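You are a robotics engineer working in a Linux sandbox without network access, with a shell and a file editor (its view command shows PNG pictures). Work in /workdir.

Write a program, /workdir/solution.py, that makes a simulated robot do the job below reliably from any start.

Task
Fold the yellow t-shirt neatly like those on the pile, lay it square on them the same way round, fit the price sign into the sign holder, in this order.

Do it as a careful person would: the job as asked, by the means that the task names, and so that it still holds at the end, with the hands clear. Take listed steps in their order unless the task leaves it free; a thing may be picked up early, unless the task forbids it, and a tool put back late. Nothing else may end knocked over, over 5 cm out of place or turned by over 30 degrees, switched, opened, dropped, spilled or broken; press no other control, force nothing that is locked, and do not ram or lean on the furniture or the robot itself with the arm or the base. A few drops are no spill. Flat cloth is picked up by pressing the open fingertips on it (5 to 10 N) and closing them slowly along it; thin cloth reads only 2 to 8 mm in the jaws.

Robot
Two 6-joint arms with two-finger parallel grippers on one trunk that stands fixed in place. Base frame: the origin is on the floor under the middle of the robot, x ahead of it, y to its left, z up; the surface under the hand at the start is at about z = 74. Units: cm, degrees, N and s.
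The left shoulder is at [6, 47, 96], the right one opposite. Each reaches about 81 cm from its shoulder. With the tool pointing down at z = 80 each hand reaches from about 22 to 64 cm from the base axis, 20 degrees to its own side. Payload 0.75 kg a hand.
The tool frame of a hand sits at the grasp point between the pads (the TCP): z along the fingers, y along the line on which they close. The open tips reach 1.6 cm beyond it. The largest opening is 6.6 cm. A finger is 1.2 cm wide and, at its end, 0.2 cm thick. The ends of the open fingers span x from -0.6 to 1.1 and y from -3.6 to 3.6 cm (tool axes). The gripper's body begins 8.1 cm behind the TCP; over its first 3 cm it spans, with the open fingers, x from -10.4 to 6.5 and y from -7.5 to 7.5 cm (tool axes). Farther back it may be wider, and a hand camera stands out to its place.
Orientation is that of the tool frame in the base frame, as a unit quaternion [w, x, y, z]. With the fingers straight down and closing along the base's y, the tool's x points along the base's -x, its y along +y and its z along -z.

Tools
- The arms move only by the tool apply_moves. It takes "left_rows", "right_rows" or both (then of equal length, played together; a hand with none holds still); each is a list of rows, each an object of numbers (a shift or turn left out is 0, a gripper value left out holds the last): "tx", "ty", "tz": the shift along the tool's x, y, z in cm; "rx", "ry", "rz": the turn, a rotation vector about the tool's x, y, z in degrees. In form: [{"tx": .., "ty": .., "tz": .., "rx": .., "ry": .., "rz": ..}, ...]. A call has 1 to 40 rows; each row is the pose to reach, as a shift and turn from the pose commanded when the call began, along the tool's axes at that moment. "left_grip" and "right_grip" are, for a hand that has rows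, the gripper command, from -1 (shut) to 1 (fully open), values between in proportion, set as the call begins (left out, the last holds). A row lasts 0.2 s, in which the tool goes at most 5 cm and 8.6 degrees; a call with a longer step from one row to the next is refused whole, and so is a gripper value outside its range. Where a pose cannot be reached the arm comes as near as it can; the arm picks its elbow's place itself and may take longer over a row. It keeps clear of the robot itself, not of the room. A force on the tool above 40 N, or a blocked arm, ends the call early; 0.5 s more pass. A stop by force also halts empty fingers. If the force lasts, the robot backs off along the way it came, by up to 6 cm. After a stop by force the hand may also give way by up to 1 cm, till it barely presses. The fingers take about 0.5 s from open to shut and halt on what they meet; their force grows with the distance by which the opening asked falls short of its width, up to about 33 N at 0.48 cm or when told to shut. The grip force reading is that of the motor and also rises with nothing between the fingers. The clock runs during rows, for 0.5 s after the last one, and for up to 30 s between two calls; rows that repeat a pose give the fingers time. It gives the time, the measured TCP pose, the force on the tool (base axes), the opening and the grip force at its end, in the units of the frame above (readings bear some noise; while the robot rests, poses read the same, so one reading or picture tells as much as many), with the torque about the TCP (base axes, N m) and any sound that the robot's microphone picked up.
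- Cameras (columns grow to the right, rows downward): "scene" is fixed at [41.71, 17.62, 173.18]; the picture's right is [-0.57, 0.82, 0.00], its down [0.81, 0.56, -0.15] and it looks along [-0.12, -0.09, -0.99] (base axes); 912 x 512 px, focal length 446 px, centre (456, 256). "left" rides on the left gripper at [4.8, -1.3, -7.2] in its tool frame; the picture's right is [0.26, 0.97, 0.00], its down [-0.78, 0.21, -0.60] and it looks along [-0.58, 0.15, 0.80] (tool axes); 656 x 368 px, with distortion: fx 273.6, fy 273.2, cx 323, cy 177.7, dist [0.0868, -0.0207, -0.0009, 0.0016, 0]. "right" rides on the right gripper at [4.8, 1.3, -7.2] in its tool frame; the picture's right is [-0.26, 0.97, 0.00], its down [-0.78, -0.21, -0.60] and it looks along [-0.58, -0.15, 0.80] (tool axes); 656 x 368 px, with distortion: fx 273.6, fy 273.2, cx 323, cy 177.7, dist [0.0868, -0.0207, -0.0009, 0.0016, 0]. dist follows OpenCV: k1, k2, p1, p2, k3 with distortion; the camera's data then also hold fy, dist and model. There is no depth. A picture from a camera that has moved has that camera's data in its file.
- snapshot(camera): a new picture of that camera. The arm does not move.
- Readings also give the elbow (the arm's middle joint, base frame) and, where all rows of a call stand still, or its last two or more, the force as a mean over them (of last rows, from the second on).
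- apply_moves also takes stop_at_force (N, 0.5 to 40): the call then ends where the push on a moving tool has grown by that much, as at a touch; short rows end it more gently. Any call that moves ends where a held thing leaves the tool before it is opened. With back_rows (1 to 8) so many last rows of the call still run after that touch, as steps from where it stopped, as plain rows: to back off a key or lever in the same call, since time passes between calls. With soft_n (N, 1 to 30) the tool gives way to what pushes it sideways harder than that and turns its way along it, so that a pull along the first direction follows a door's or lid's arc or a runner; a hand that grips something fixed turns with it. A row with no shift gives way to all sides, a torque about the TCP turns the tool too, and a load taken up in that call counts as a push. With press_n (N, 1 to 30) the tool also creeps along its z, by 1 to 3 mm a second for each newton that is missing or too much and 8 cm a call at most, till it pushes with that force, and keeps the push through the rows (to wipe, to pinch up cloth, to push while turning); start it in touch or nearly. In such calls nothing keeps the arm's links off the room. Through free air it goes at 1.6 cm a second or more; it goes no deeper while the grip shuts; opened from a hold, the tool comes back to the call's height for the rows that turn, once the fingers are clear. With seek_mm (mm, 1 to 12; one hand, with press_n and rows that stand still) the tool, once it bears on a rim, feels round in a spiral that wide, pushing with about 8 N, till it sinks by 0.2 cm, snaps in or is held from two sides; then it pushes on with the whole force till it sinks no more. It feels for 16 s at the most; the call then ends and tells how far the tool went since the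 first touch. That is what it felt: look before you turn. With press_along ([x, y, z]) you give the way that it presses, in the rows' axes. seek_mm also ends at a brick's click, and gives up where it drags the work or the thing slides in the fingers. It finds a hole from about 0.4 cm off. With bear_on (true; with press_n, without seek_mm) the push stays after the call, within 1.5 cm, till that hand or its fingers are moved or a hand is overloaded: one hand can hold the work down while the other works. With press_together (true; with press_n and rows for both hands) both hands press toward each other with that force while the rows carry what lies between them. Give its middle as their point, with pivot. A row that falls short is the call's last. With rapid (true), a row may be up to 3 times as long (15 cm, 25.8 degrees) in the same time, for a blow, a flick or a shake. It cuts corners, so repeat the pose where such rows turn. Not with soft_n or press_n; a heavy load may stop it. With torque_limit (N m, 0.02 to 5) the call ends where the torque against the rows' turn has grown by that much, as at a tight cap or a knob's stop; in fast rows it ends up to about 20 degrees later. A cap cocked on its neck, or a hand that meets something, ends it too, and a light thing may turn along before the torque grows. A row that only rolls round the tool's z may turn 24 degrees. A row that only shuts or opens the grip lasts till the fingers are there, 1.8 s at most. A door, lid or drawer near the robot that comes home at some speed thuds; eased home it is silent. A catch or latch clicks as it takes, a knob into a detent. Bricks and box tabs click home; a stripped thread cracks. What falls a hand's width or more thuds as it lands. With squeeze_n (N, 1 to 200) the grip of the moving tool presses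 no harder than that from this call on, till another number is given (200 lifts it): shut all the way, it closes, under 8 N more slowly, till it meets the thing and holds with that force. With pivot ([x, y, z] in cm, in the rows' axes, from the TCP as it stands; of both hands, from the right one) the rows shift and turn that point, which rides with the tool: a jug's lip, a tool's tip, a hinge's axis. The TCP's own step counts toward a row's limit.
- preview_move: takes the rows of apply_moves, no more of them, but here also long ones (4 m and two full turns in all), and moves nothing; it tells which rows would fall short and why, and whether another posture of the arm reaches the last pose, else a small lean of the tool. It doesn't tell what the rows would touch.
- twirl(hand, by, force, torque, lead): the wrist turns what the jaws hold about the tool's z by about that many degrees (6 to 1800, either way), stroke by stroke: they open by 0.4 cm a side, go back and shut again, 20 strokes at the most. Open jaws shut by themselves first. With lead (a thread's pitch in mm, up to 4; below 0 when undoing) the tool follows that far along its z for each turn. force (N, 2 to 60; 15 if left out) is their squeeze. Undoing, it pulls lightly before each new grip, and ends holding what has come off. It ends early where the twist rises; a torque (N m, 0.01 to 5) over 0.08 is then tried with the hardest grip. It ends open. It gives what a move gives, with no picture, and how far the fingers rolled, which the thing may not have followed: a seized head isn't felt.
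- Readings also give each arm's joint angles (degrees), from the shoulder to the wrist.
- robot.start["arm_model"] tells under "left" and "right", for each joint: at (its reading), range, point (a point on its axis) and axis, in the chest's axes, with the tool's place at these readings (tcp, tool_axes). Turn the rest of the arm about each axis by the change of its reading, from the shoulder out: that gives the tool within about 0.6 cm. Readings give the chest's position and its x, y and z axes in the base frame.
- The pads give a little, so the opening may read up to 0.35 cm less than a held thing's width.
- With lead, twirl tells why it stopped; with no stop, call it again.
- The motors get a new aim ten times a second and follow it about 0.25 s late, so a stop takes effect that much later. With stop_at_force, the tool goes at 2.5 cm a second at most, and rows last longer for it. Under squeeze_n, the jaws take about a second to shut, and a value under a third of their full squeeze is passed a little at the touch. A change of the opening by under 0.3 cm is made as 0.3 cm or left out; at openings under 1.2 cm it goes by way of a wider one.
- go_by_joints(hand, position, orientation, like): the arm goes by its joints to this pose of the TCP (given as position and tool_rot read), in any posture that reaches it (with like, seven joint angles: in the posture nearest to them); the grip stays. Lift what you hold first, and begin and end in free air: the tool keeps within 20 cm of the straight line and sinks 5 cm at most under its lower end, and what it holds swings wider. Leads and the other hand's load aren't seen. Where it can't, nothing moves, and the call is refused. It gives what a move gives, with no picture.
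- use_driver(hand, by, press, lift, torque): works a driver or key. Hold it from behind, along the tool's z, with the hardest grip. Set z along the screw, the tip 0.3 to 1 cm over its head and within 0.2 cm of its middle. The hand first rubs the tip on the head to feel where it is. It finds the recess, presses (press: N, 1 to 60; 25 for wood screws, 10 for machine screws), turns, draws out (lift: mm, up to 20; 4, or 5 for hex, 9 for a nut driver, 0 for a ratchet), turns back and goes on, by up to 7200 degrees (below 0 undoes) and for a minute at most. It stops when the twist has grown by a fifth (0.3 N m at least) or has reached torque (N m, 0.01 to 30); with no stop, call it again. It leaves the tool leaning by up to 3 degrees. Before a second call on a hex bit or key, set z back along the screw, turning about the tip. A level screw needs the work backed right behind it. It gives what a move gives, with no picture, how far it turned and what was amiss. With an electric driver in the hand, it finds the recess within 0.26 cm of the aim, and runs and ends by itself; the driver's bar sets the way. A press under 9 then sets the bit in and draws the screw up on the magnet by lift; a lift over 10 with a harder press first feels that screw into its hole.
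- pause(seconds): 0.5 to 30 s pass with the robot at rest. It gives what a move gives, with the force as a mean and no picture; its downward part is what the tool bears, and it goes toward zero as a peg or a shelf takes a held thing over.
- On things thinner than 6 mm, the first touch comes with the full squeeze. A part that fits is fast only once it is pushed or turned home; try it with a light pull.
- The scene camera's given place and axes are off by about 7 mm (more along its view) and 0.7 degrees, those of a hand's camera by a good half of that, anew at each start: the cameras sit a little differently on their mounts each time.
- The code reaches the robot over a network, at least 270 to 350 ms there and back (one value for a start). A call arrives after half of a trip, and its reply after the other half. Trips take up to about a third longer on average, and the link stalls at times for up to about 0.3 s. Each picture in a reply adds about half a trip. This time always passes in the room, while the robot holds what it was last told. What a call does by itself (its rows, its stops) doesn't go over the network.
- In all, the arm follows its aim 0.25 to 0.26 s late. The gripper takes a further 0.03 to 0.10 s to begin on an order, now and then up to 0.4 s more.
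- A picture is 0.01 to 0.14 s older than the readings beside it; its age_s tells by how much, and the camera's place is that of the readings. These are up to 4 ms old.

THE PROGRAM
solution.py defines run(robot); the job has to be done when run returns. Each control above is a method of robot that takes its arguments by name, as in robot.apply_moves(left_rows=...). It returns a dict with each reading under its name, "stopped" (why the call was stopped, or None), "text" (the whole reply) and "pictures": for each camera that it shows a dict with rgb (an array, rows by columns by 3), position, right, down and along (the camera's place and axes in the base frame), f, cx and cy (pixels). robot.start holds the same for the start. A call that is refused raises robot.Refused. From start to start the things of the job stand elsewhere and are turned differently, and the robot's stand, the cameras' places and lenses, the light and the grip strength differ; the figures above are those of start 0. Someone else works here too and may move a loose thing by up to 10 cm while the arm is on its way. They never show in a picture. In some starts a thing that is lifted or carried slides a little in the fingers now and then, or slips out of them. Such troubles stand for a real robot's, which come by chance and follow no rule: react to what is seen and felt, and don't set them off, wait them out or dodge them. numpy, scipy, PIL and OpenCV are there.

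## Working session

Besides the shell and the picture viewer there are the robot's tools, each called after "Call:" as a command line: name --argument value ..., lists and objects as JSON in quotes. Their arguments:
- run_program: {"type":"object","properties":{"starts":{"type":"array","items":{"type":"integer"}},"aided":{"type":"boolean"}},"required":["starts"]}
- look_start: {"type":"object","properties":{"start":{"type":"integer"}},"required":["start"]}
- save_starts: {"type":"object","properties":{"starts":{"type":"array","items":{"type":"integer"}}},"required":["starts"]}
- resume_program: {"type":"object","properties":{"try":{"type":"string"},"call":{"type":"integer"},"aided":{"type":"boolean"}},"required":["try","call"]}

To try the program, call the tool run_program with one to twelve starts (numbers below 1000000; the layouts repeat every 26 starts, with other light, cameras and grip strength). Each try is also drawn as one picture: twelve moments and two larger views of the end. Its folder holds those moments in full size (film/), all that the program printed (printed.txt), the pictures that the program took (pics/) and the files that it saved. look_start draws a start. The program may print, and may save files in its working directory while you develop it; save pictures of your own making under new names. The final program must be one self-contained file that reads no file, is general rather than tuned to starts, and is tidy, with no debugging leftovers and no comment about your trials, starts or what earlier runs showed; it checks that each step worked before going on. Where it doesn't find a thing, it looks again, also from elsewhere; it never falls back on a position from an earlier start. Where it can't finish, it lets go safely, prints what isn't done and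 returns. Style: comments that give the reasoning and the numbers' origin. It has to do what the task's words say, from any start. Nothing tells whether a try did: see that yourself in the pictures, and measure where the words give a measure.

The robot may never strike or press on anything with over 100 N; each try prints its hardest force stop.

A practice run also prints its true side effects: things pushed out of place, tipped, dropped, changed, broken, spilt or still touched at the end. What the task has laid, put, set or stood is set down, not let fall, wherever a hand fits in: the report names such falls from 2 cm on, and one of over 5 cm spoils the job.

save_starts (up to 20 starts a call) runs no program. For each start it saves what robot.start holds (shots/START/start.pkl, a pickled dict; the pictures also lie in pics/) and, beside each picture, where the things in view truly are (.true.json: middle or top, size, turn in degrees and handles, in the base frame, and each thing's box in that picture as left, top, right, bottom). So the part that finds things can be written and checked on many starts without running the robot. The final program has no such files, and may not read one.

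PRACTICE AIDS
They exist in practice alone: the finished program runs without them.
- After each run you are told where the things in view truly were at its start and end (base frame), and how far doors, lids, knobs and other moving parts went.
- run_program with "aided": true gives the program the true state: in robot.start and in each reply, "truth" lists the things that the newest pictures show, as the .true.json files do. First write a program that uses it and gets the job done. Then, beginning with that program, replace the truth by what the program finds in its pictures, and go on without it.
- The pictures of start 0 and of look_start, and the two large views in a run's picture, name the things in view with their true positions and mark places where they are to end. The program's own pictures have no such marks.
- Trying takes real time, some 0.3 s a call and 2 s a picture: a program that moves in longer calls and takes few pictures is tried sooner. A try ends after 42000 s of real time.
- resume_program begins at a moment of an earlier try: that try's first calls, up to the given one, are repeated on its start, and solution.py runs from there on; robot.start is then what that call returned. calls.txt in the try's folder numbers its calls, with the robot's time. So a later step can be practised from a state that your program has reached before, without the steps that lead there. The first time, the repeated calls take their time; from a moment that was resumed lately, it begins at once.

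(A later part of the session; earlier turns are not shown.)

```bash
cd /workdir; cat src/p3.py
```

```text
# ---------------------------------------------------------------- pictures

class Camera:
    """The camera of a picture, shifted and turned from where the picture says it is."""

    def __init__(self, picture, shift=np.zeros(3), turn=Rot.identity()):
        self.position = np.array(picture["position"], float) + shift
        self.axes = turn.apply([picture["right"], picture["down"], picture["along"]])
        self.focal = vec(picture["f"], picture.get("fy", picture["f"]))
        self.centre = vec(picture["cx"], picture["cy"])
        self.dist = picture.get("dist")

    def project(self, points):
        own = (points - self.position) @ self.axes.T
        xy = own[..., :2] / np.maximum(own[..., 2:], 1e-3)
        if self.dist is not None:
            k1, k2, p1, p2, k3 = self.dist
            x, y = xy[..., 0], xy[..., 1]
            r2 = np.minimum(x * x + y * y, 3.0)       # the model folds back beyond the picture
            radial = 1 + k1 * r2 + k2 * r2 ** 2 + k3 * r2 ** 3
            xy = np.stack([x * radial + 2 * p1 * x * y + p2 * (r2 + 2 * x * x),
                           y * radial + p1 * (r2 + 2 * y * y) + 2 * p2 * x * y], -1)
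        return xy * self.focal + self.centre


class View(Camera):
    """A picture, sorted into the colours of the job."""

    def __init__(self, picture, shift=np.zeros(3), turn=Rot.identity()):
        super().__init__(picture, shift, turn)
        # Colour ratios are taken relative to the green table's, which cancels the camera's
        # colour cast and most of the shadows.
        rgb = cv2.GaussianBlur(picture["rgb"].astype(np.float32), (0, 0), 0.7)
        r, g, b = np.moveaxis(np.log(rgb + 4), -1, 0)
        ratios = np.stack([r - g, b - g, g], -1)
        greenish = (r - g < -0.1) & (b - g < -0.05) & (rgb[..., 1] > 50)
        table_colour = np.median(ratios[greenish], axis=0) if greenish.mean() > 0.02 else vec(-0.19, -0.25, 4.8)
        red, blue, light = np.moveaxis(ratios - table_colour, -1, 0).astype(np.float32)
        # Clusters as (red, blue): table (0, 0), cloth (0.4, -0.4), holder (0.7, -0.05), sign and
        # robot (0.3, 0.2), the print's mountain (0.1, 0.6) and sun (1.05, -0.15).
        neutral = ramp(blue + 0.5 * red, 0.08, 0.26) * ramp(red, 0.60, 0.45) * ramp(blue - red, 0.45, 0.30)
        self.maps = {
            "table": ramp(red, 0.26, 0.10) * ramp(red, -0.26, -0.16) * ramp(blue, 0.20, 0.10),
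            "cloth": ramp(red, 0.12, 0.30) * ramp(blue + 1.3 * np.maximum(red - 0.42, 0), -0.05, -0.25),
            "holder": ramp(red, 0.25, 0.55) * ramp(blue, -0.32, -0.20) * ramp(light, -0.05, -0.25),
            "grey": neutral * ramp(light, 0.25, 0.05),
            "sign": ramp(red, 0.06, 0.24) * ramp(red, 0.60, 0.45) * ramp(blue, -0.15, -0.02) * ramp(light, -0.1, -0.4),
            "sign top": neutral * ramp(red - blue, 0.42, 0.26),     # it may glare as bright as the table
            "mountain": ramp(blue, 0.35, 0.50) * ramp(light, -1.0, -0.8),
            "sun": ramp(red, 0.75, 0.90) * ramp(light, -0.65, -0.50),
            "light": light,
        }

    def sample(self, colour, points):
        """How much the picture shows of a colour at these points; NaN where they are out of view."""
        uv = self.project(points)
        return ndimage.map_coordinates(self.maps[colour], [uv[..., 1], uv[..., 0]], order=1, cval=np.nan)

    def sees(self, points):
        return ~np.isnan(self.sample("table", points))


class Chart:
    """A grid over the ground that the arms can reach, to see pictures as from straight above."""
    STEP = 0.25
    POINTS = np.stack(np.meshgrid(np.arange(15, 95, STEP), np.arange(-50, 75, STEP), 0.0, indexing="ij"), -1)[:, :, 0]

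    @classmethod
    def of(cls, view, colour, z):
        return view.sample(colour, cls.POINTS + UP * z)

    @classmethod
    def cells(cls, points):
        cells = np.round((points - cls.POINTS[0, 0])[..., :2] / cls.STEP).astype(np.int32)
        return np.clip(cells, 0, np.array(cls.POINTS.shape[:2], np.int32) - 1)

    @classmethod
    def read(cls, chart, points):
        return chart[tuple(np.moveaxis(cls.cells(points), -1, 0))]

    @classmethod
    def blobs(cls, mask, least):
        """The connected parts of at least that area (cm2), each as its points, largest first."""
        labels, count = ndimage.label(mask)
        sizes = np.bincount(labels.ravel(), minlength=count + 1) * cls.STEP ** 2
        return [cls.POINTS[labels == k] for k in np.argsort(-sizes) if k and sizes[k] >= least]


class Outline:
    """The edge of an upright prism, to be matched against the edge of a colour in a picture.

    corners run counter-clockwise in the thing's own frame. A side that faces the camera ends in
    the picture at the thing's foot, any other at its top.
    """
    STEPS = np.array([-1, -0.6, -0.2, 0.2, 0.6, 1])[:, None, None]      # across an edge, from within

    def __init__(self, colour, corners, foot, top, closed=True, spacing=0.5):
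        corners = np.array(corners, float)
        points, normals = [], []
        for a, b in list(zip(corners, np.roll(corners, -1, 0)))[:None if closed else -1]:
            count = max(1, round(np.linalg.norm(b - a) / spacing))
            points += [[*(a + (b - a) * (i + 0.5) / count), 0] for i in range(count)]
            normals += [unit(vec(b[1] - a[1], a[0] - b[0], 0))] * count
        self.colour, self.foot, self.top = colour, foot, top
        self.corners, self.points, self.normals = np.pad(corners, ((0, 0), (0, 1))), np.array(points), np.array(normals)

    def edge(self, view, place):
        """Points along the edge as the camera sees it, and the outward directions there."""
        points = place.to_base(self.points)
        normals = place.to_base(self.normals) - place.origin
        points[:, 2] = np.where(np.sum((view.position - points) * normals, -1) > 0, self.foot, self.top)
        return points, normals

    def contrast(self, view, place, band):
        """Per edge point, the colour's share just inside minus just outside; NaN if unseen."""
        points, normals = self.edge(view, place)
        shares = view.sample(self.colour, points + normals * self.STEPS * band)
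        return shares[:3].mean(0) - shares[3:].mean(0)

    def match(self, view, place, band):
        """The share of the edge that is in view, and its mean contrast there."""
        contrast = self.contrast(view, place, band)
        seen = ~np.isnan(contrast)
        return seen.mean(), contrast[seen].mean() if seen.any() else 0.0


class Block(Outline):
    """The outline of a small box, whose upright edges are a large part of what is seen."""

    def edge(self, view, place):
        rays = np.vstack([place.to_base(self.corners + UP * z) for z in (self.foot, self.top)]) - view.position
        level = view.position + rays * (self.top - view.position[2]) / rays[:, 2:]
        hull = level[cv2.convexHull(level[:, :2].astype(np.float32), returnPoints=False).ravel()]
        sides = np.roll(hull, -1, 0) - hull
        lengths = np.linalg.norm(sides, axis=1)
        along = (np.arange(len(self.points)) + 0.5) / len(self.points) * lengths.sum()
        side = np.searchsorted(np.cumsum(lengths), along)
        ahead = sides[side] / lengths[side, None]
        return hull[side] + ahead * (along - (np.cumsum(lengths) - lengths)[side])[:, None], np.cross(ahead, UP)


def descend(cost, start, steps):
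    start = np.array(start, float)
    simplex = np.vstack([start, start + np.diag(steps)])
    return minimize(cost, start, method="Nelder-Mead",
                    options={"initial_simplex": simplex, "xatol": 0.01, "fatol": 0.01})


def fit(view, outlines, guesses, bands):
    """The place, near one of the guesses, where the outlines match best; bands narrow in turn."""
    def cost(x, band):
        return -sum(np.nansum(outline.contrast(view, Place(x, x[2]), band)) for outline in outlines)

    size = np.linalg.norm(outlines[0].points, axis=1).mean()
    found = sorted(([*guess.origin[:2], guess.heading] for guess in guesses), key=lambda x: cost(x, bands[0]))[:4]
    for band in bands:
        fits = [descend(lambda x: cost(x, band), x, [band, band, np.degrees(band / size)]) for x in found]
        found = [min(fits, key=lambda result: result.fun).x]
    return Place(found[0], found[0][2])


def box(long, wide):
    return [(-long / 2, -wide / 2), (long / 2, -wide / 2), (long / 2, wide / 2), (-long / 2, wide / 2)]


def mirrored(right_half):
    return right_half + [(ahead, -left) for ahead, left in right_half[::-1]]


def print_outlines(neck, z):
    """The sun and the blue mountain on the chest, for a shirt with its neck points that far ahead."""
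    sun = [(neck - 12 + 1.5 * np.cos(a), -2.35 + 1.5 * np.sin(a)) for a in np.arange(12) * np.pi / 6]
    mountain = [(neck - 17.2, 0.3), (neck - 15.3, -0.6), (neck - 13, 1.0), (neck - 13, 2.4), (neck - 17.2, 5.2)]
    return [Outline("sun", sun, z, z), Outline("mountain", mountain, z, z)]


def top_outlines(z):
    """The sign's top face from close behind it, and the edge where its darker end face begins."""
    corners = box(SIGN_WIDE, SIGN_THICK)
    return [Outline("sign top", corners, z, z, spacing=0.2), Outline("light", corners[::-3], z, z, closed=False, spacing=0.3)]


# A folded shirt from above, about the middle of its box, collar ahead.
FOLDED = mirrored([(-11, -4), (-10.3, -8.4), (0, -8.9), (8.8, -9), (9.6, -6.9), (11, -5.1), (9.9, -2)])
PILE_LOOK = [Outline("cloth", FOLDED, TABLE + 1, PILE_TOP - 0.3), *print_outlines(11, PILE_TOP)]
PACKET_LOOK = print_outlines(11, STACK_TOP)
# The spread shirt's lower half, about the middle of its hem.
FLAT_LOOK = [Outline("cloth", [(20, 15.5), (0, 15.5), (0, -15.5), (20, -15.5)], TABLE, TABLE + 0.4, closed=False)]
# The print of the doubled shirt on the pile, about the middle of its fold.
DOUBLED_LOOK = print_outlines(NECK, PILE_TOP + 1)
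HOLDER_LOOK = [Block("holder", box(HOLDER_LONG, HOLDER_WIDE), TABLE + 0.5, HOLDER_TOP, spacing=0.25)]
# The lower half of the standing sign mirrors the table's green.
SIGN_LOOK = [Block("sign", box(SIGN_WIDE, SIGN_THICK), TABLE + SIGN_HIGH / 2, TABLE + SIGN_HIGH, spacing=0.2)]
SIGN_TOP_LOOK, SEATED_SIGN_LOOK = top_outlines(TABLE + SIGN_HIGH), top_outlines(SLOT_FLOOR + SIGN_HIGH)
FALLEN_SIGN_LOOK = [Block("sign", box(SIGN_WIDE, SIGN_HIGH), TABLE + SIGN_THICK / 2, TABLE + SIGN_THICK, spacing=0.3)]


def fingertip_offset(view, empty, tip, along):
    """Where a picture shows the shut fingers' tip, less where it is read; None if it is hidden.

    The fingers are the grey wedge that the picture without hands doesn't show.
    """
    ray = tip - view.position
    place = Place(tip, heading_of(along - ray * along[2] / ray[2]))
    steps = np.arange(-6, 6, 0.1)
    own = np.stack(np.meshgrid(steps, steps, tip[2], indexing="ij"), -1)[:, :, 0]
    points = place.to_base(own)
    labels, count = ndimage.label(ndimage.binary_opening(view.sample("grey", points) - empty.sample("grey", points) > 0.4))
    if not count:
        return None
    wedge = own[labels == np.bincount(labels.ravel())[1:].argmax() + 1]
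    back = wedge[:, 0].max() - wedge[:, 0]
    end = wedge[back < 0.25].mean(0)
    # The wedge widens by 0.9 cm for each cm; the gripper's body, if it hides the tip, is blunt.
    widths = [np.ptp(wedge[back < depth, 1]) for depth in (0.55, 1.55)]
    if widths[0] > 1.3 or not 0.8 < widths[1] < 3 or not view.sees(place(end[0] + 1, end[1], tip[2])[None])[0]:
        return None
    return place(end[0] + 0.3, end[1]) - place.origin


def fit_errors(picture, sightings):
    """The errors of the scene camera (shift, turn) and of both arms, from sightings of fingertips.

    A sighting is (hand, pose as read, the tip's pixel). An arm's waist and forearm are read
    wrongly by angles that cancel at the tip when the tool points down, 64 cm from the waist's
    axis and 20 cm from the forearm's; with a straight wrist the tip is up to 3 cm off.
    """
    def misfit(x):
        camera = Camera(picture, x[:3], Rot.from_rotvec(x[3:6], degrees=True))
        errors = dict(zip(HANDS, x[6:].reshape(2, 4)))
        terms = [x[:6] / vec(0.6, 0.6, 1.0, 0.6, 0.6, 0.6)]
        for waist, roll, dx, dy in errors.values():
            terms.append([waist / 1.3, (roll + 3.2 * waist) / 0.6, dx / 0.3, dy / 0.3])
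        for hand, read, pixel in sightings:
            point, turn = true_pose(hand, read, errors[hand])
            tip = point + TIP * turn.apply(UP)
            off = (camera.project(tip) - pixel) / camera.focal * (camera.position - tip)[2] / 0.15
            terms.append(off / (1 + off @ off / 9) ** 0.25)       # a stray sighting counts less
        return np.concatenate(terms)

    x = least_squares(misfit, np.zeros(14)).x
    return (x[:3], Rot.from_rotvec(x[3:6], degrees=True)), dict(zip(HANDS, x[6:].reshape(2, 4)))


def mount_error(view, point, turn):
    """How far a hand's camera sits from its given place, in the axes of the tool at that pose.
    It is told by the dark open fingers against the table; None if they don't stand out."""
    # A finger's last 2 cm as the camera sees it: its inner edge, its tip and its back.
    finger = np.array([(-0.32, 3.3, -0.4), (0.06, 3.3, TIP), (1.1, 3.3, 1.5), (1.42, 4.32, -0.5)])
    points, normals = [], []
    for side in (1, -1):
        corners = point + turn.apply(finger * (1, side, 1))
        for a, b in zip(corners, corners[1:]):
            points += list(np.linspace(a, b, 10)[1:-1])
            normals += [side * unit(np.cross(b - a, a - view.position))] * 8

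    def contrast(shift, band):
        light = ramp(view.sample("light", points - turn.apply(shift) + normals * Outline.STEPS * band), -1.5, -0.3)
        return np.nan_to_num(light[3:] - light[:3]).mean(0)

    shift = max(combinations(*[np.arange(-1.6, 1.7, 0.4)] * 3), key=lambda shift: contrast(shift, 0.5).sum())
    for band in (0.5, 0.25, 0.1):
        shift = descend(lambda shift: -contrast(shift, band).sum(), shift, [band] * 3).x
    log('MOUNT', shift, contrast(shift, 0.15).reshape(2, -1).mean(1))  #DEV
    return shift if contrast(shift, 0.15).reshape(2, -1).mean(1).min() > 0.35 else None


# ---------------------------------------------------------------- finding things

def table_top(view, z=TABLE):
    """The part of the chart at height z that has the table behind it."""
    green = Chart.blobs(Chart.of(view, "table", z) > 0.5, 30)
    mask = np.zeros(Chart.POINTS.shape[:2], np.uint8)
    if green:
        cells = Chart.cells(np.vstack([part for part in green if len(part) > len(green[0]) / 8]))
        cv2.fillConvexPoly(mask, cv2.convexHull(cells[:, ::-1].copy()), 1)
    return mask > 0


def best_small_thing(view, looks, blobs, band):
    """Fit each look to each blob. Gives the place that stands out best, or None."""
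    found = []
    for blob in blobs:
        for look in looks:
            place = fit(view, look, [Place(blob.mean(0), heading) for heading in range(0, 180, 15)], (2 * band, band))
            seen, contrast = look[0].match(view, place, 2 * band)
            points, normals = look[0].edge(view, place)
            on_table = np.nanmean(view.sample("table", points + normals)) if seen else 0
            if seen > 0.7 and contrast > 0.48 and on_table > 0.4:
                found.append((contrast + 0.3 * on_table, len(found), place))
    return max(found)[2] if found else None


def find_holder(view):
    brown = ndimage.binary_opening(Chart.of(view, "holder", HOLDER_TOP) > 0.5) & table_top(view, HOLDER_TOP)
    brown &= distance("right", Chart.POINTS) < 85
    blobs = [blob for blob in Chart.blobs(brown, 8) if len(blob) * Chart.STEP ** 2 < 70]
    found = best_small_thing(view, [HOLDER_LOOK], blobs, 0.4)
    return found and Place(found.origin, nearest_turn(found.heading, 90))


def fit_closely(view, near, *looks):
    """A small thing near that place in a hand camera's picture: its place and the look that fits
    it best, or twice None."""
    found = []
    for look in looks:
        turns = range(-30, 46, 15) if look is FALLEN_SIGN_LOOK else (-12, 0, 12)
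        guesses = [Place(near(ahead, left), near.heading + turn)
                   for ahead, left, turn in combinations(range(-2, 3), np.arange(-2, 2.1, 0.5), turns)]
        place = fit(view, look, guesses, (0.6, 0.3, 0.15))
        seen, contrast = look[0].match(view, place, 0.3)
        if seen > 0.5 and contrast > 0.3:
            found.append((contrast, len(found), place, look))
    log('CLOSE', [(round(float(f[0]), 2), f[1], f[2], looks.index(f[3])) for f in sorted(found)[-1:]])  #DEV
    return max(found)[2:] if found else (None, None)


def top_edge(view, lying):
    """The fallen sign's place, headed to its top edge: its pale text lies nearer to that."""
    own = combinations(*[np.arange(-2.1, 2.11, 0.05)] * 2, [TABLE + SIGN_THICK])
    light = np.nan_to_num(view.sample("light", lying.to_base(own)), nan=-9)
    text = own[light > (np.median(light) + np.percentile(light, 98)) / 2].mean(0)
    log('TEXT', lying, text)  #DEV
    return Place(lying.origin, lying.heading + nearest_turn(0, heading_of(text), 90))


def find_sign(view, holder):
    """The place of the sign, standing or fallen; None if it isn't seen."""
    dark = (Chart.of(view, "sign", TABLE + 4) > 0.5) & ndimage.binary_erosion(table_top(view, TABLE + 4), iterations=2)
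    dark &= (holder.outside(Chart.POINTS, HOLDER_LONG, HOLDER_WIDE) > 0) & (distance("right", Chart.POINTS) < 85)
    blobs = [blob for blob in Chart.blobs(ndimage.binary_opening(dark), 2.5) if len(blob) * Chart.STEP ** 2 < 45]
    found = best_small_thing(view, [SIGN_LOOK, FALLEN_SIGN_LOOK], blobs, 0.35)
    return found and Place(found.origin, nearest_turn(found.heading, holder.heading))


def find_pile(view, near=None):
    """The pile's place, collar ahead: anywhere, or within 12 cm of where it was."""
    cloth = ndimage.binary_fill_holes(Chart.of(view, "cloth", PILE_TOP) > 0.5)
    spots = Chart.POINTS[::8, ::8][ndimage.binary_dilation(cloth, iterations=16)[::8, ::8]]
    headings = range(-180, 180, 12) if near is None else near.heading + np.arange(-36, 37, 12)
    suns = [blob.mean(0) for blob in Chart.blobs(Chart.of(view, "sun", PILE_TOP) > 0.5, 2) if len(blob) < 300]
    guesses = [Place(sun + way(heading) + 2.35 * way(heading + 90), heading) for sun in suns for heading in headings]
    guesses += [Place(spot, heading) for spot in spots for heading in headings if abs(wrap(heading)) < 50]
    guesses = [guess for guess in guesses if near is None or np.linalg.norm(guess.origin - near.origin) < 12]
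    if not guesses:
        return None
    place = fit(view, PILE_LOOK, guesses, (2, 1, 0.5))
    seen, contrast = PILE_LOOK[0].match(view, place, 1)
    log('   FIND PILE', place, seen, contrast)  #DEV
    return place if seen > 0.3 and contrast > 0.4 else None


class Likeness:
    """How the pile with the shirt on it looked at a known place, to find it again after a push."""
    POINTS = combinations(np.arange(-15, 15.1, 0.5), np.arange(-13, 13.1, 0.5), [STACK_TOP - 0.5])

    def __init__(self, view, place):
        self.colours = self.read(view, place)

    def read(self, view, place):
        return np.array([view.sample(colour, place.to_base(self.POINTS)) for colour in ("cloth", "sun", "mountain")])

    def misfit(self, view, x):
        errors = np.sum((self.read(view, Place(x, x[2])) - self.colours) ** 2 * vec(1, 3, 3)[:, None], 0)
        return 1.0 if np.isnan(errors).mean() > 0.65 else np.nanmean(errors)

    def find(self, view, near):
        guesses = ([*guess.origin[:2], guess.heading] for guess in around(near, 12, 18))
        best = min((descend(lambda x: self.misfit(view, x), x, (1, 1, 4))
                    for x in sorted(guesses, key=lambda x: self.misfit(view, x))[:4]), key=lambda result: result.fun)
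        log('   LIKENESS', best.x, best.fun)  #DEV
        return Place(best.x, best.x[2]) if best.fun < 0.12 else None


def around(place, spread, turn):
    """Places within that many cm and degrees of a place."""
    steps = np.arange(-spread, spread + 0.1, 2)
    return [Place(place(ahead, left), place.heading + angle)
            for ahead in steps for left in steps for angle in np.arange(-turn, turn + 0.1, 6)]


def loose_cloth(view, pile):
    """The points of the table that the loose shirt covers in the picture, or None."""
    cloth = ndimage.binary_opening(ndimage.binary_fill_holes(Chart.of(view, "cloth", TABLE) > 0.5), iterations=2)
    hidden = np.zeros(cloth.shape, np.uint8)
    corners = np.pad(box(PILE_LONG + 2, PILE_WIDE + 2), ((0, 0), (0, 1)))
    rays = np.vstack([pile.to_base(corners + UP * z) for z in (TABLE, PILE_TOP)]) - view.position
    shadow = view.position + rays * (TABLE - view.position[2]) / rays[:, 2:]
    cv2.fillConvexPoly(hidden, cv2.convexHull(Chart.cells(shadow)[:, ::-1].copy()), 1)
    blobs = Chart.blobs(cloth & (hidden == 0) & table_top(view), 25)
    return blobs[0] if blobs else None


def sleeve_ends(cloth, skew=0.0):
    """The right and the left sleeve's end: the two points of the cloth that lie farthest apart.

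    With a skew, the right one is the outermost in a direction turned by that angle.
    """
    hull = cloth[cv2.convexHull(cloth[:, :2].astype(np.float32), returnPoints=False).ravel()]
    gaps = np.linalg.norm(hull[:, None] - hull, axis=-1)
    right, left = sorted(hull[list(np.unravel_index(gaps.argmax(), gaps.shape))], key=lambda end: end[1])
    return hull[(hull @ way(heading_of(right - left) + skew)).argmax()], left


def whole_in_view(view, cloth):
    return all(view.sees(cloth + way(heading) * 1.5 + UP * TABLE).all() for heading in (0, 90, 180, 270))


def blob_near(view, colour, z, point, radius):
    """The largest patch of a colour whose middle is near a point, or None."""
    blobs = Chart.blobs(Chart.of(view, colour, z) > 0.5, 2)
    return next((blob for blob in blobs if np.linalg.norm(blob.mean(0) - at(point, 0)) < radius), None)


def find_flat(view, guess):
    """The middle of the line for the cross fold, if the shirt lies spread out about there."""
    hem = fit(view, FLAT_LOOK, around(Place(guess(-HALF), guess.heading), 8, 18), (2, 1, 0.5))
    seen, contrast = FLAT_LOOK[0].match(view, hem, 1)
    mountain = blob_near(view, "mountain", TABLE + 1, hem(27, 2.5), 7)
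    covered = 1 - np.mean(view.sample("table", hem.to_base(combinations((8, 16, 24, 27), range(-10, 11, 5), [TABLE]))) > 0.5)
    log('FLAT', guess, hem, seen, contrast, covered, None if mountain is None else np.percentile(hem.to_own(mountain)[:, :2], [5, 50], axis=0).ravel())  #DEV
    if seen < 0.5 or contrast < 0.4 or covered < 0.9:
        return None
    if mountain is None:
        # The shoulders, which were not held up, may lie flopped over the print. A shirt that is
        # rolled up hides it too, but is short and lies askew.
        line = Place(hem(HALF), hem.heading)
        return line if guess.to_own(line.origin)[0] < 5.5 and guess.gap(line)[1] < 14 else None
    # The mountain's foot is 25.5 cm from the hem, unless the hem is tucked under.
    tucked = 25.5 - np.percentile(hem.to_own(mountain)[:, 0], 5)
    return Place(hem(HALF - tucked * (tucked > 1.5)), hem.heading)


def find_doubled(view, guess):
    """The middle of the fold, if the shirt lies doubled about there."""
    chest = fit(view, DOUBLED_LOOK, around(guess, 4, 12), (2, 1, 0.5))
    # The fold lies about half as askew as the print.
    heading = guess.heading + 0.6 * (chest.heading - guess.heading)
    fold = Place(chest(NECK - 14) - way(heading) * (NECK - 14), heading)
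    seen, contrast = DOUBLED_LOOK[1].match(view, chest, 1)
    log('DOUBLED', guess, fold, guess.to_own(fold.origin)[:2], chest.heading - guess.heading, seen, contrast)  #DEV
    return fold if seen > 0.5 and contrast > 0.3 and guess.gap(fold)[0] < 4 else None


def find_collar(view, near, z):
    """The middle of the neck, near that place, or None. The collar's seam shows as a dark line:
    part of an ellipse, whose lowest point is 6.8 cm from the neck."""
    angles = np.radians(np.arange(-68, 41, 3))
    lines = np.array([np.stack([2.7 - (9.5 + out) * np.cos(angles), (6.7 + out) * np.sin(angles), np.full(len(angles), z)], -1)
                      for out in (-0.45, 0, 0.45)])

    def darkness(place):
        inner, seam, outer = view.sample("light", place.to_base(lines))
        return np.nan_to_num(np.clip(np.minimum(inner, outer) - seam, -0.04, 0.08)).mean()

    neck = max((Place(near(*shift), near.heading) for shift in combinations(*[np.arange(-3, 3.1, 0.2)] * 2)), key=darkness)
    log('COLLAR', near.to_own(neck.origin)[:2], round(darkness(neck), 3))  #DEV
    return neck if darkness(neck) > 0.03 else None


def packet_is_neat(view, pile):
    """Whether the print is on top as on the pile, and no cloth juts out beyond the pile's box."""
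    chest = fit(view, PACKET_LOOK, around(pile, 4, 12), (2, 1, 0.5))
    seen, contrast = PACKET_LOOK[1].match(view, chest, 1)
    cloth = blob_near(view, "cloth", PILE_TOP + 1, pile.origin, 10)
    if cloth is None or seen < 0.5 or contrast < 0.25:
        return False
    juts = np.percentile(pile.outside(cloth, PILE_LONG, PILE_WIDE), 99.7)
    log('PACKET', pile.to_own(chest.origin)[:2], chest.heading - pile.heading, contrast, juts)  #DEV
    return pile.near(chest, 3.5, 15) and abs(pile.to_own(chest.origin)[1]) < 2.5 and juts < 2.5
```

```bash
cd /workdir; cat dev/hm.py; ls runs 2>/dev/null | tail -5; ls
```

```text
"""hm.py RUNS: hem checks against truth"""
import sys; sys.path.insert(0,'/workdir/dev')
from pk import *
np.set_printoptions(precision=1,suppress=True,linewidth=220,sign=' ',floatmode='fixed')
for run in sys.argv[1:]:
  for d in sorted(glob.glob(f'runs/{run}_start*')):
    L=open(d+'/log.txt').read().split('\n')
    H=[i for i,l in enumerate(L) if l.startswith('HEM ')]
    if not H: continue
    k=max(i for i in range(H[0]) if L[i].startswith('DOUBLED (')); q=nums(L[k]); F=Place(vec(q[3],q[4],0),q[5])
    def sn(e):
        l=[l for l in L[:e] if l.startswith('  snap')][-1]
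        return F.to_own(np.array(nums(l)[1:16]).reshape(5,3)) if 'own' in l else np.full((5,3),np.nan)
    a=sn(k); col=[l for l in L[k:H[0]] if l.startswith('COLLAR')]
    rel=[x for x in L[H[0]:] if x.startswith('   REL')]; r=nums(rel[0]) if rel else None
    print(run,d.split('start')[1].ljust(3),'hemL',a[0,:2],'hemR',a[1,:2],'neck',a[4,:2],col[-1][7:] if col else '', '' if r is None else '=> neck off %.1f, hem %.1f %.1f, neck %.1f'%(r[9]-(r[13]+r[15])/2,r[0],r[2],r[8]))
    for i in H:
        b=sn(i); h=nums(L[i]); print('        area %3.0f bared %4.1f thick %.2f up %.1f'%(h[0],h[1],h[2],h[5]),'dL',(b-a)[0,:2],'dR',(b-a)[1],'zR %.1f'%b[1,2],'dneck',(b-a)[4],'PASS' if (h[1]>3 if h[0]>25 else h[2]>.35) else 'fail')
047_start241
047_start242
047_start243
047_start244
047_start245
dev
final.sh
keep
mk.sh
pics
runs
shots
solution.py
src
start0
view
```

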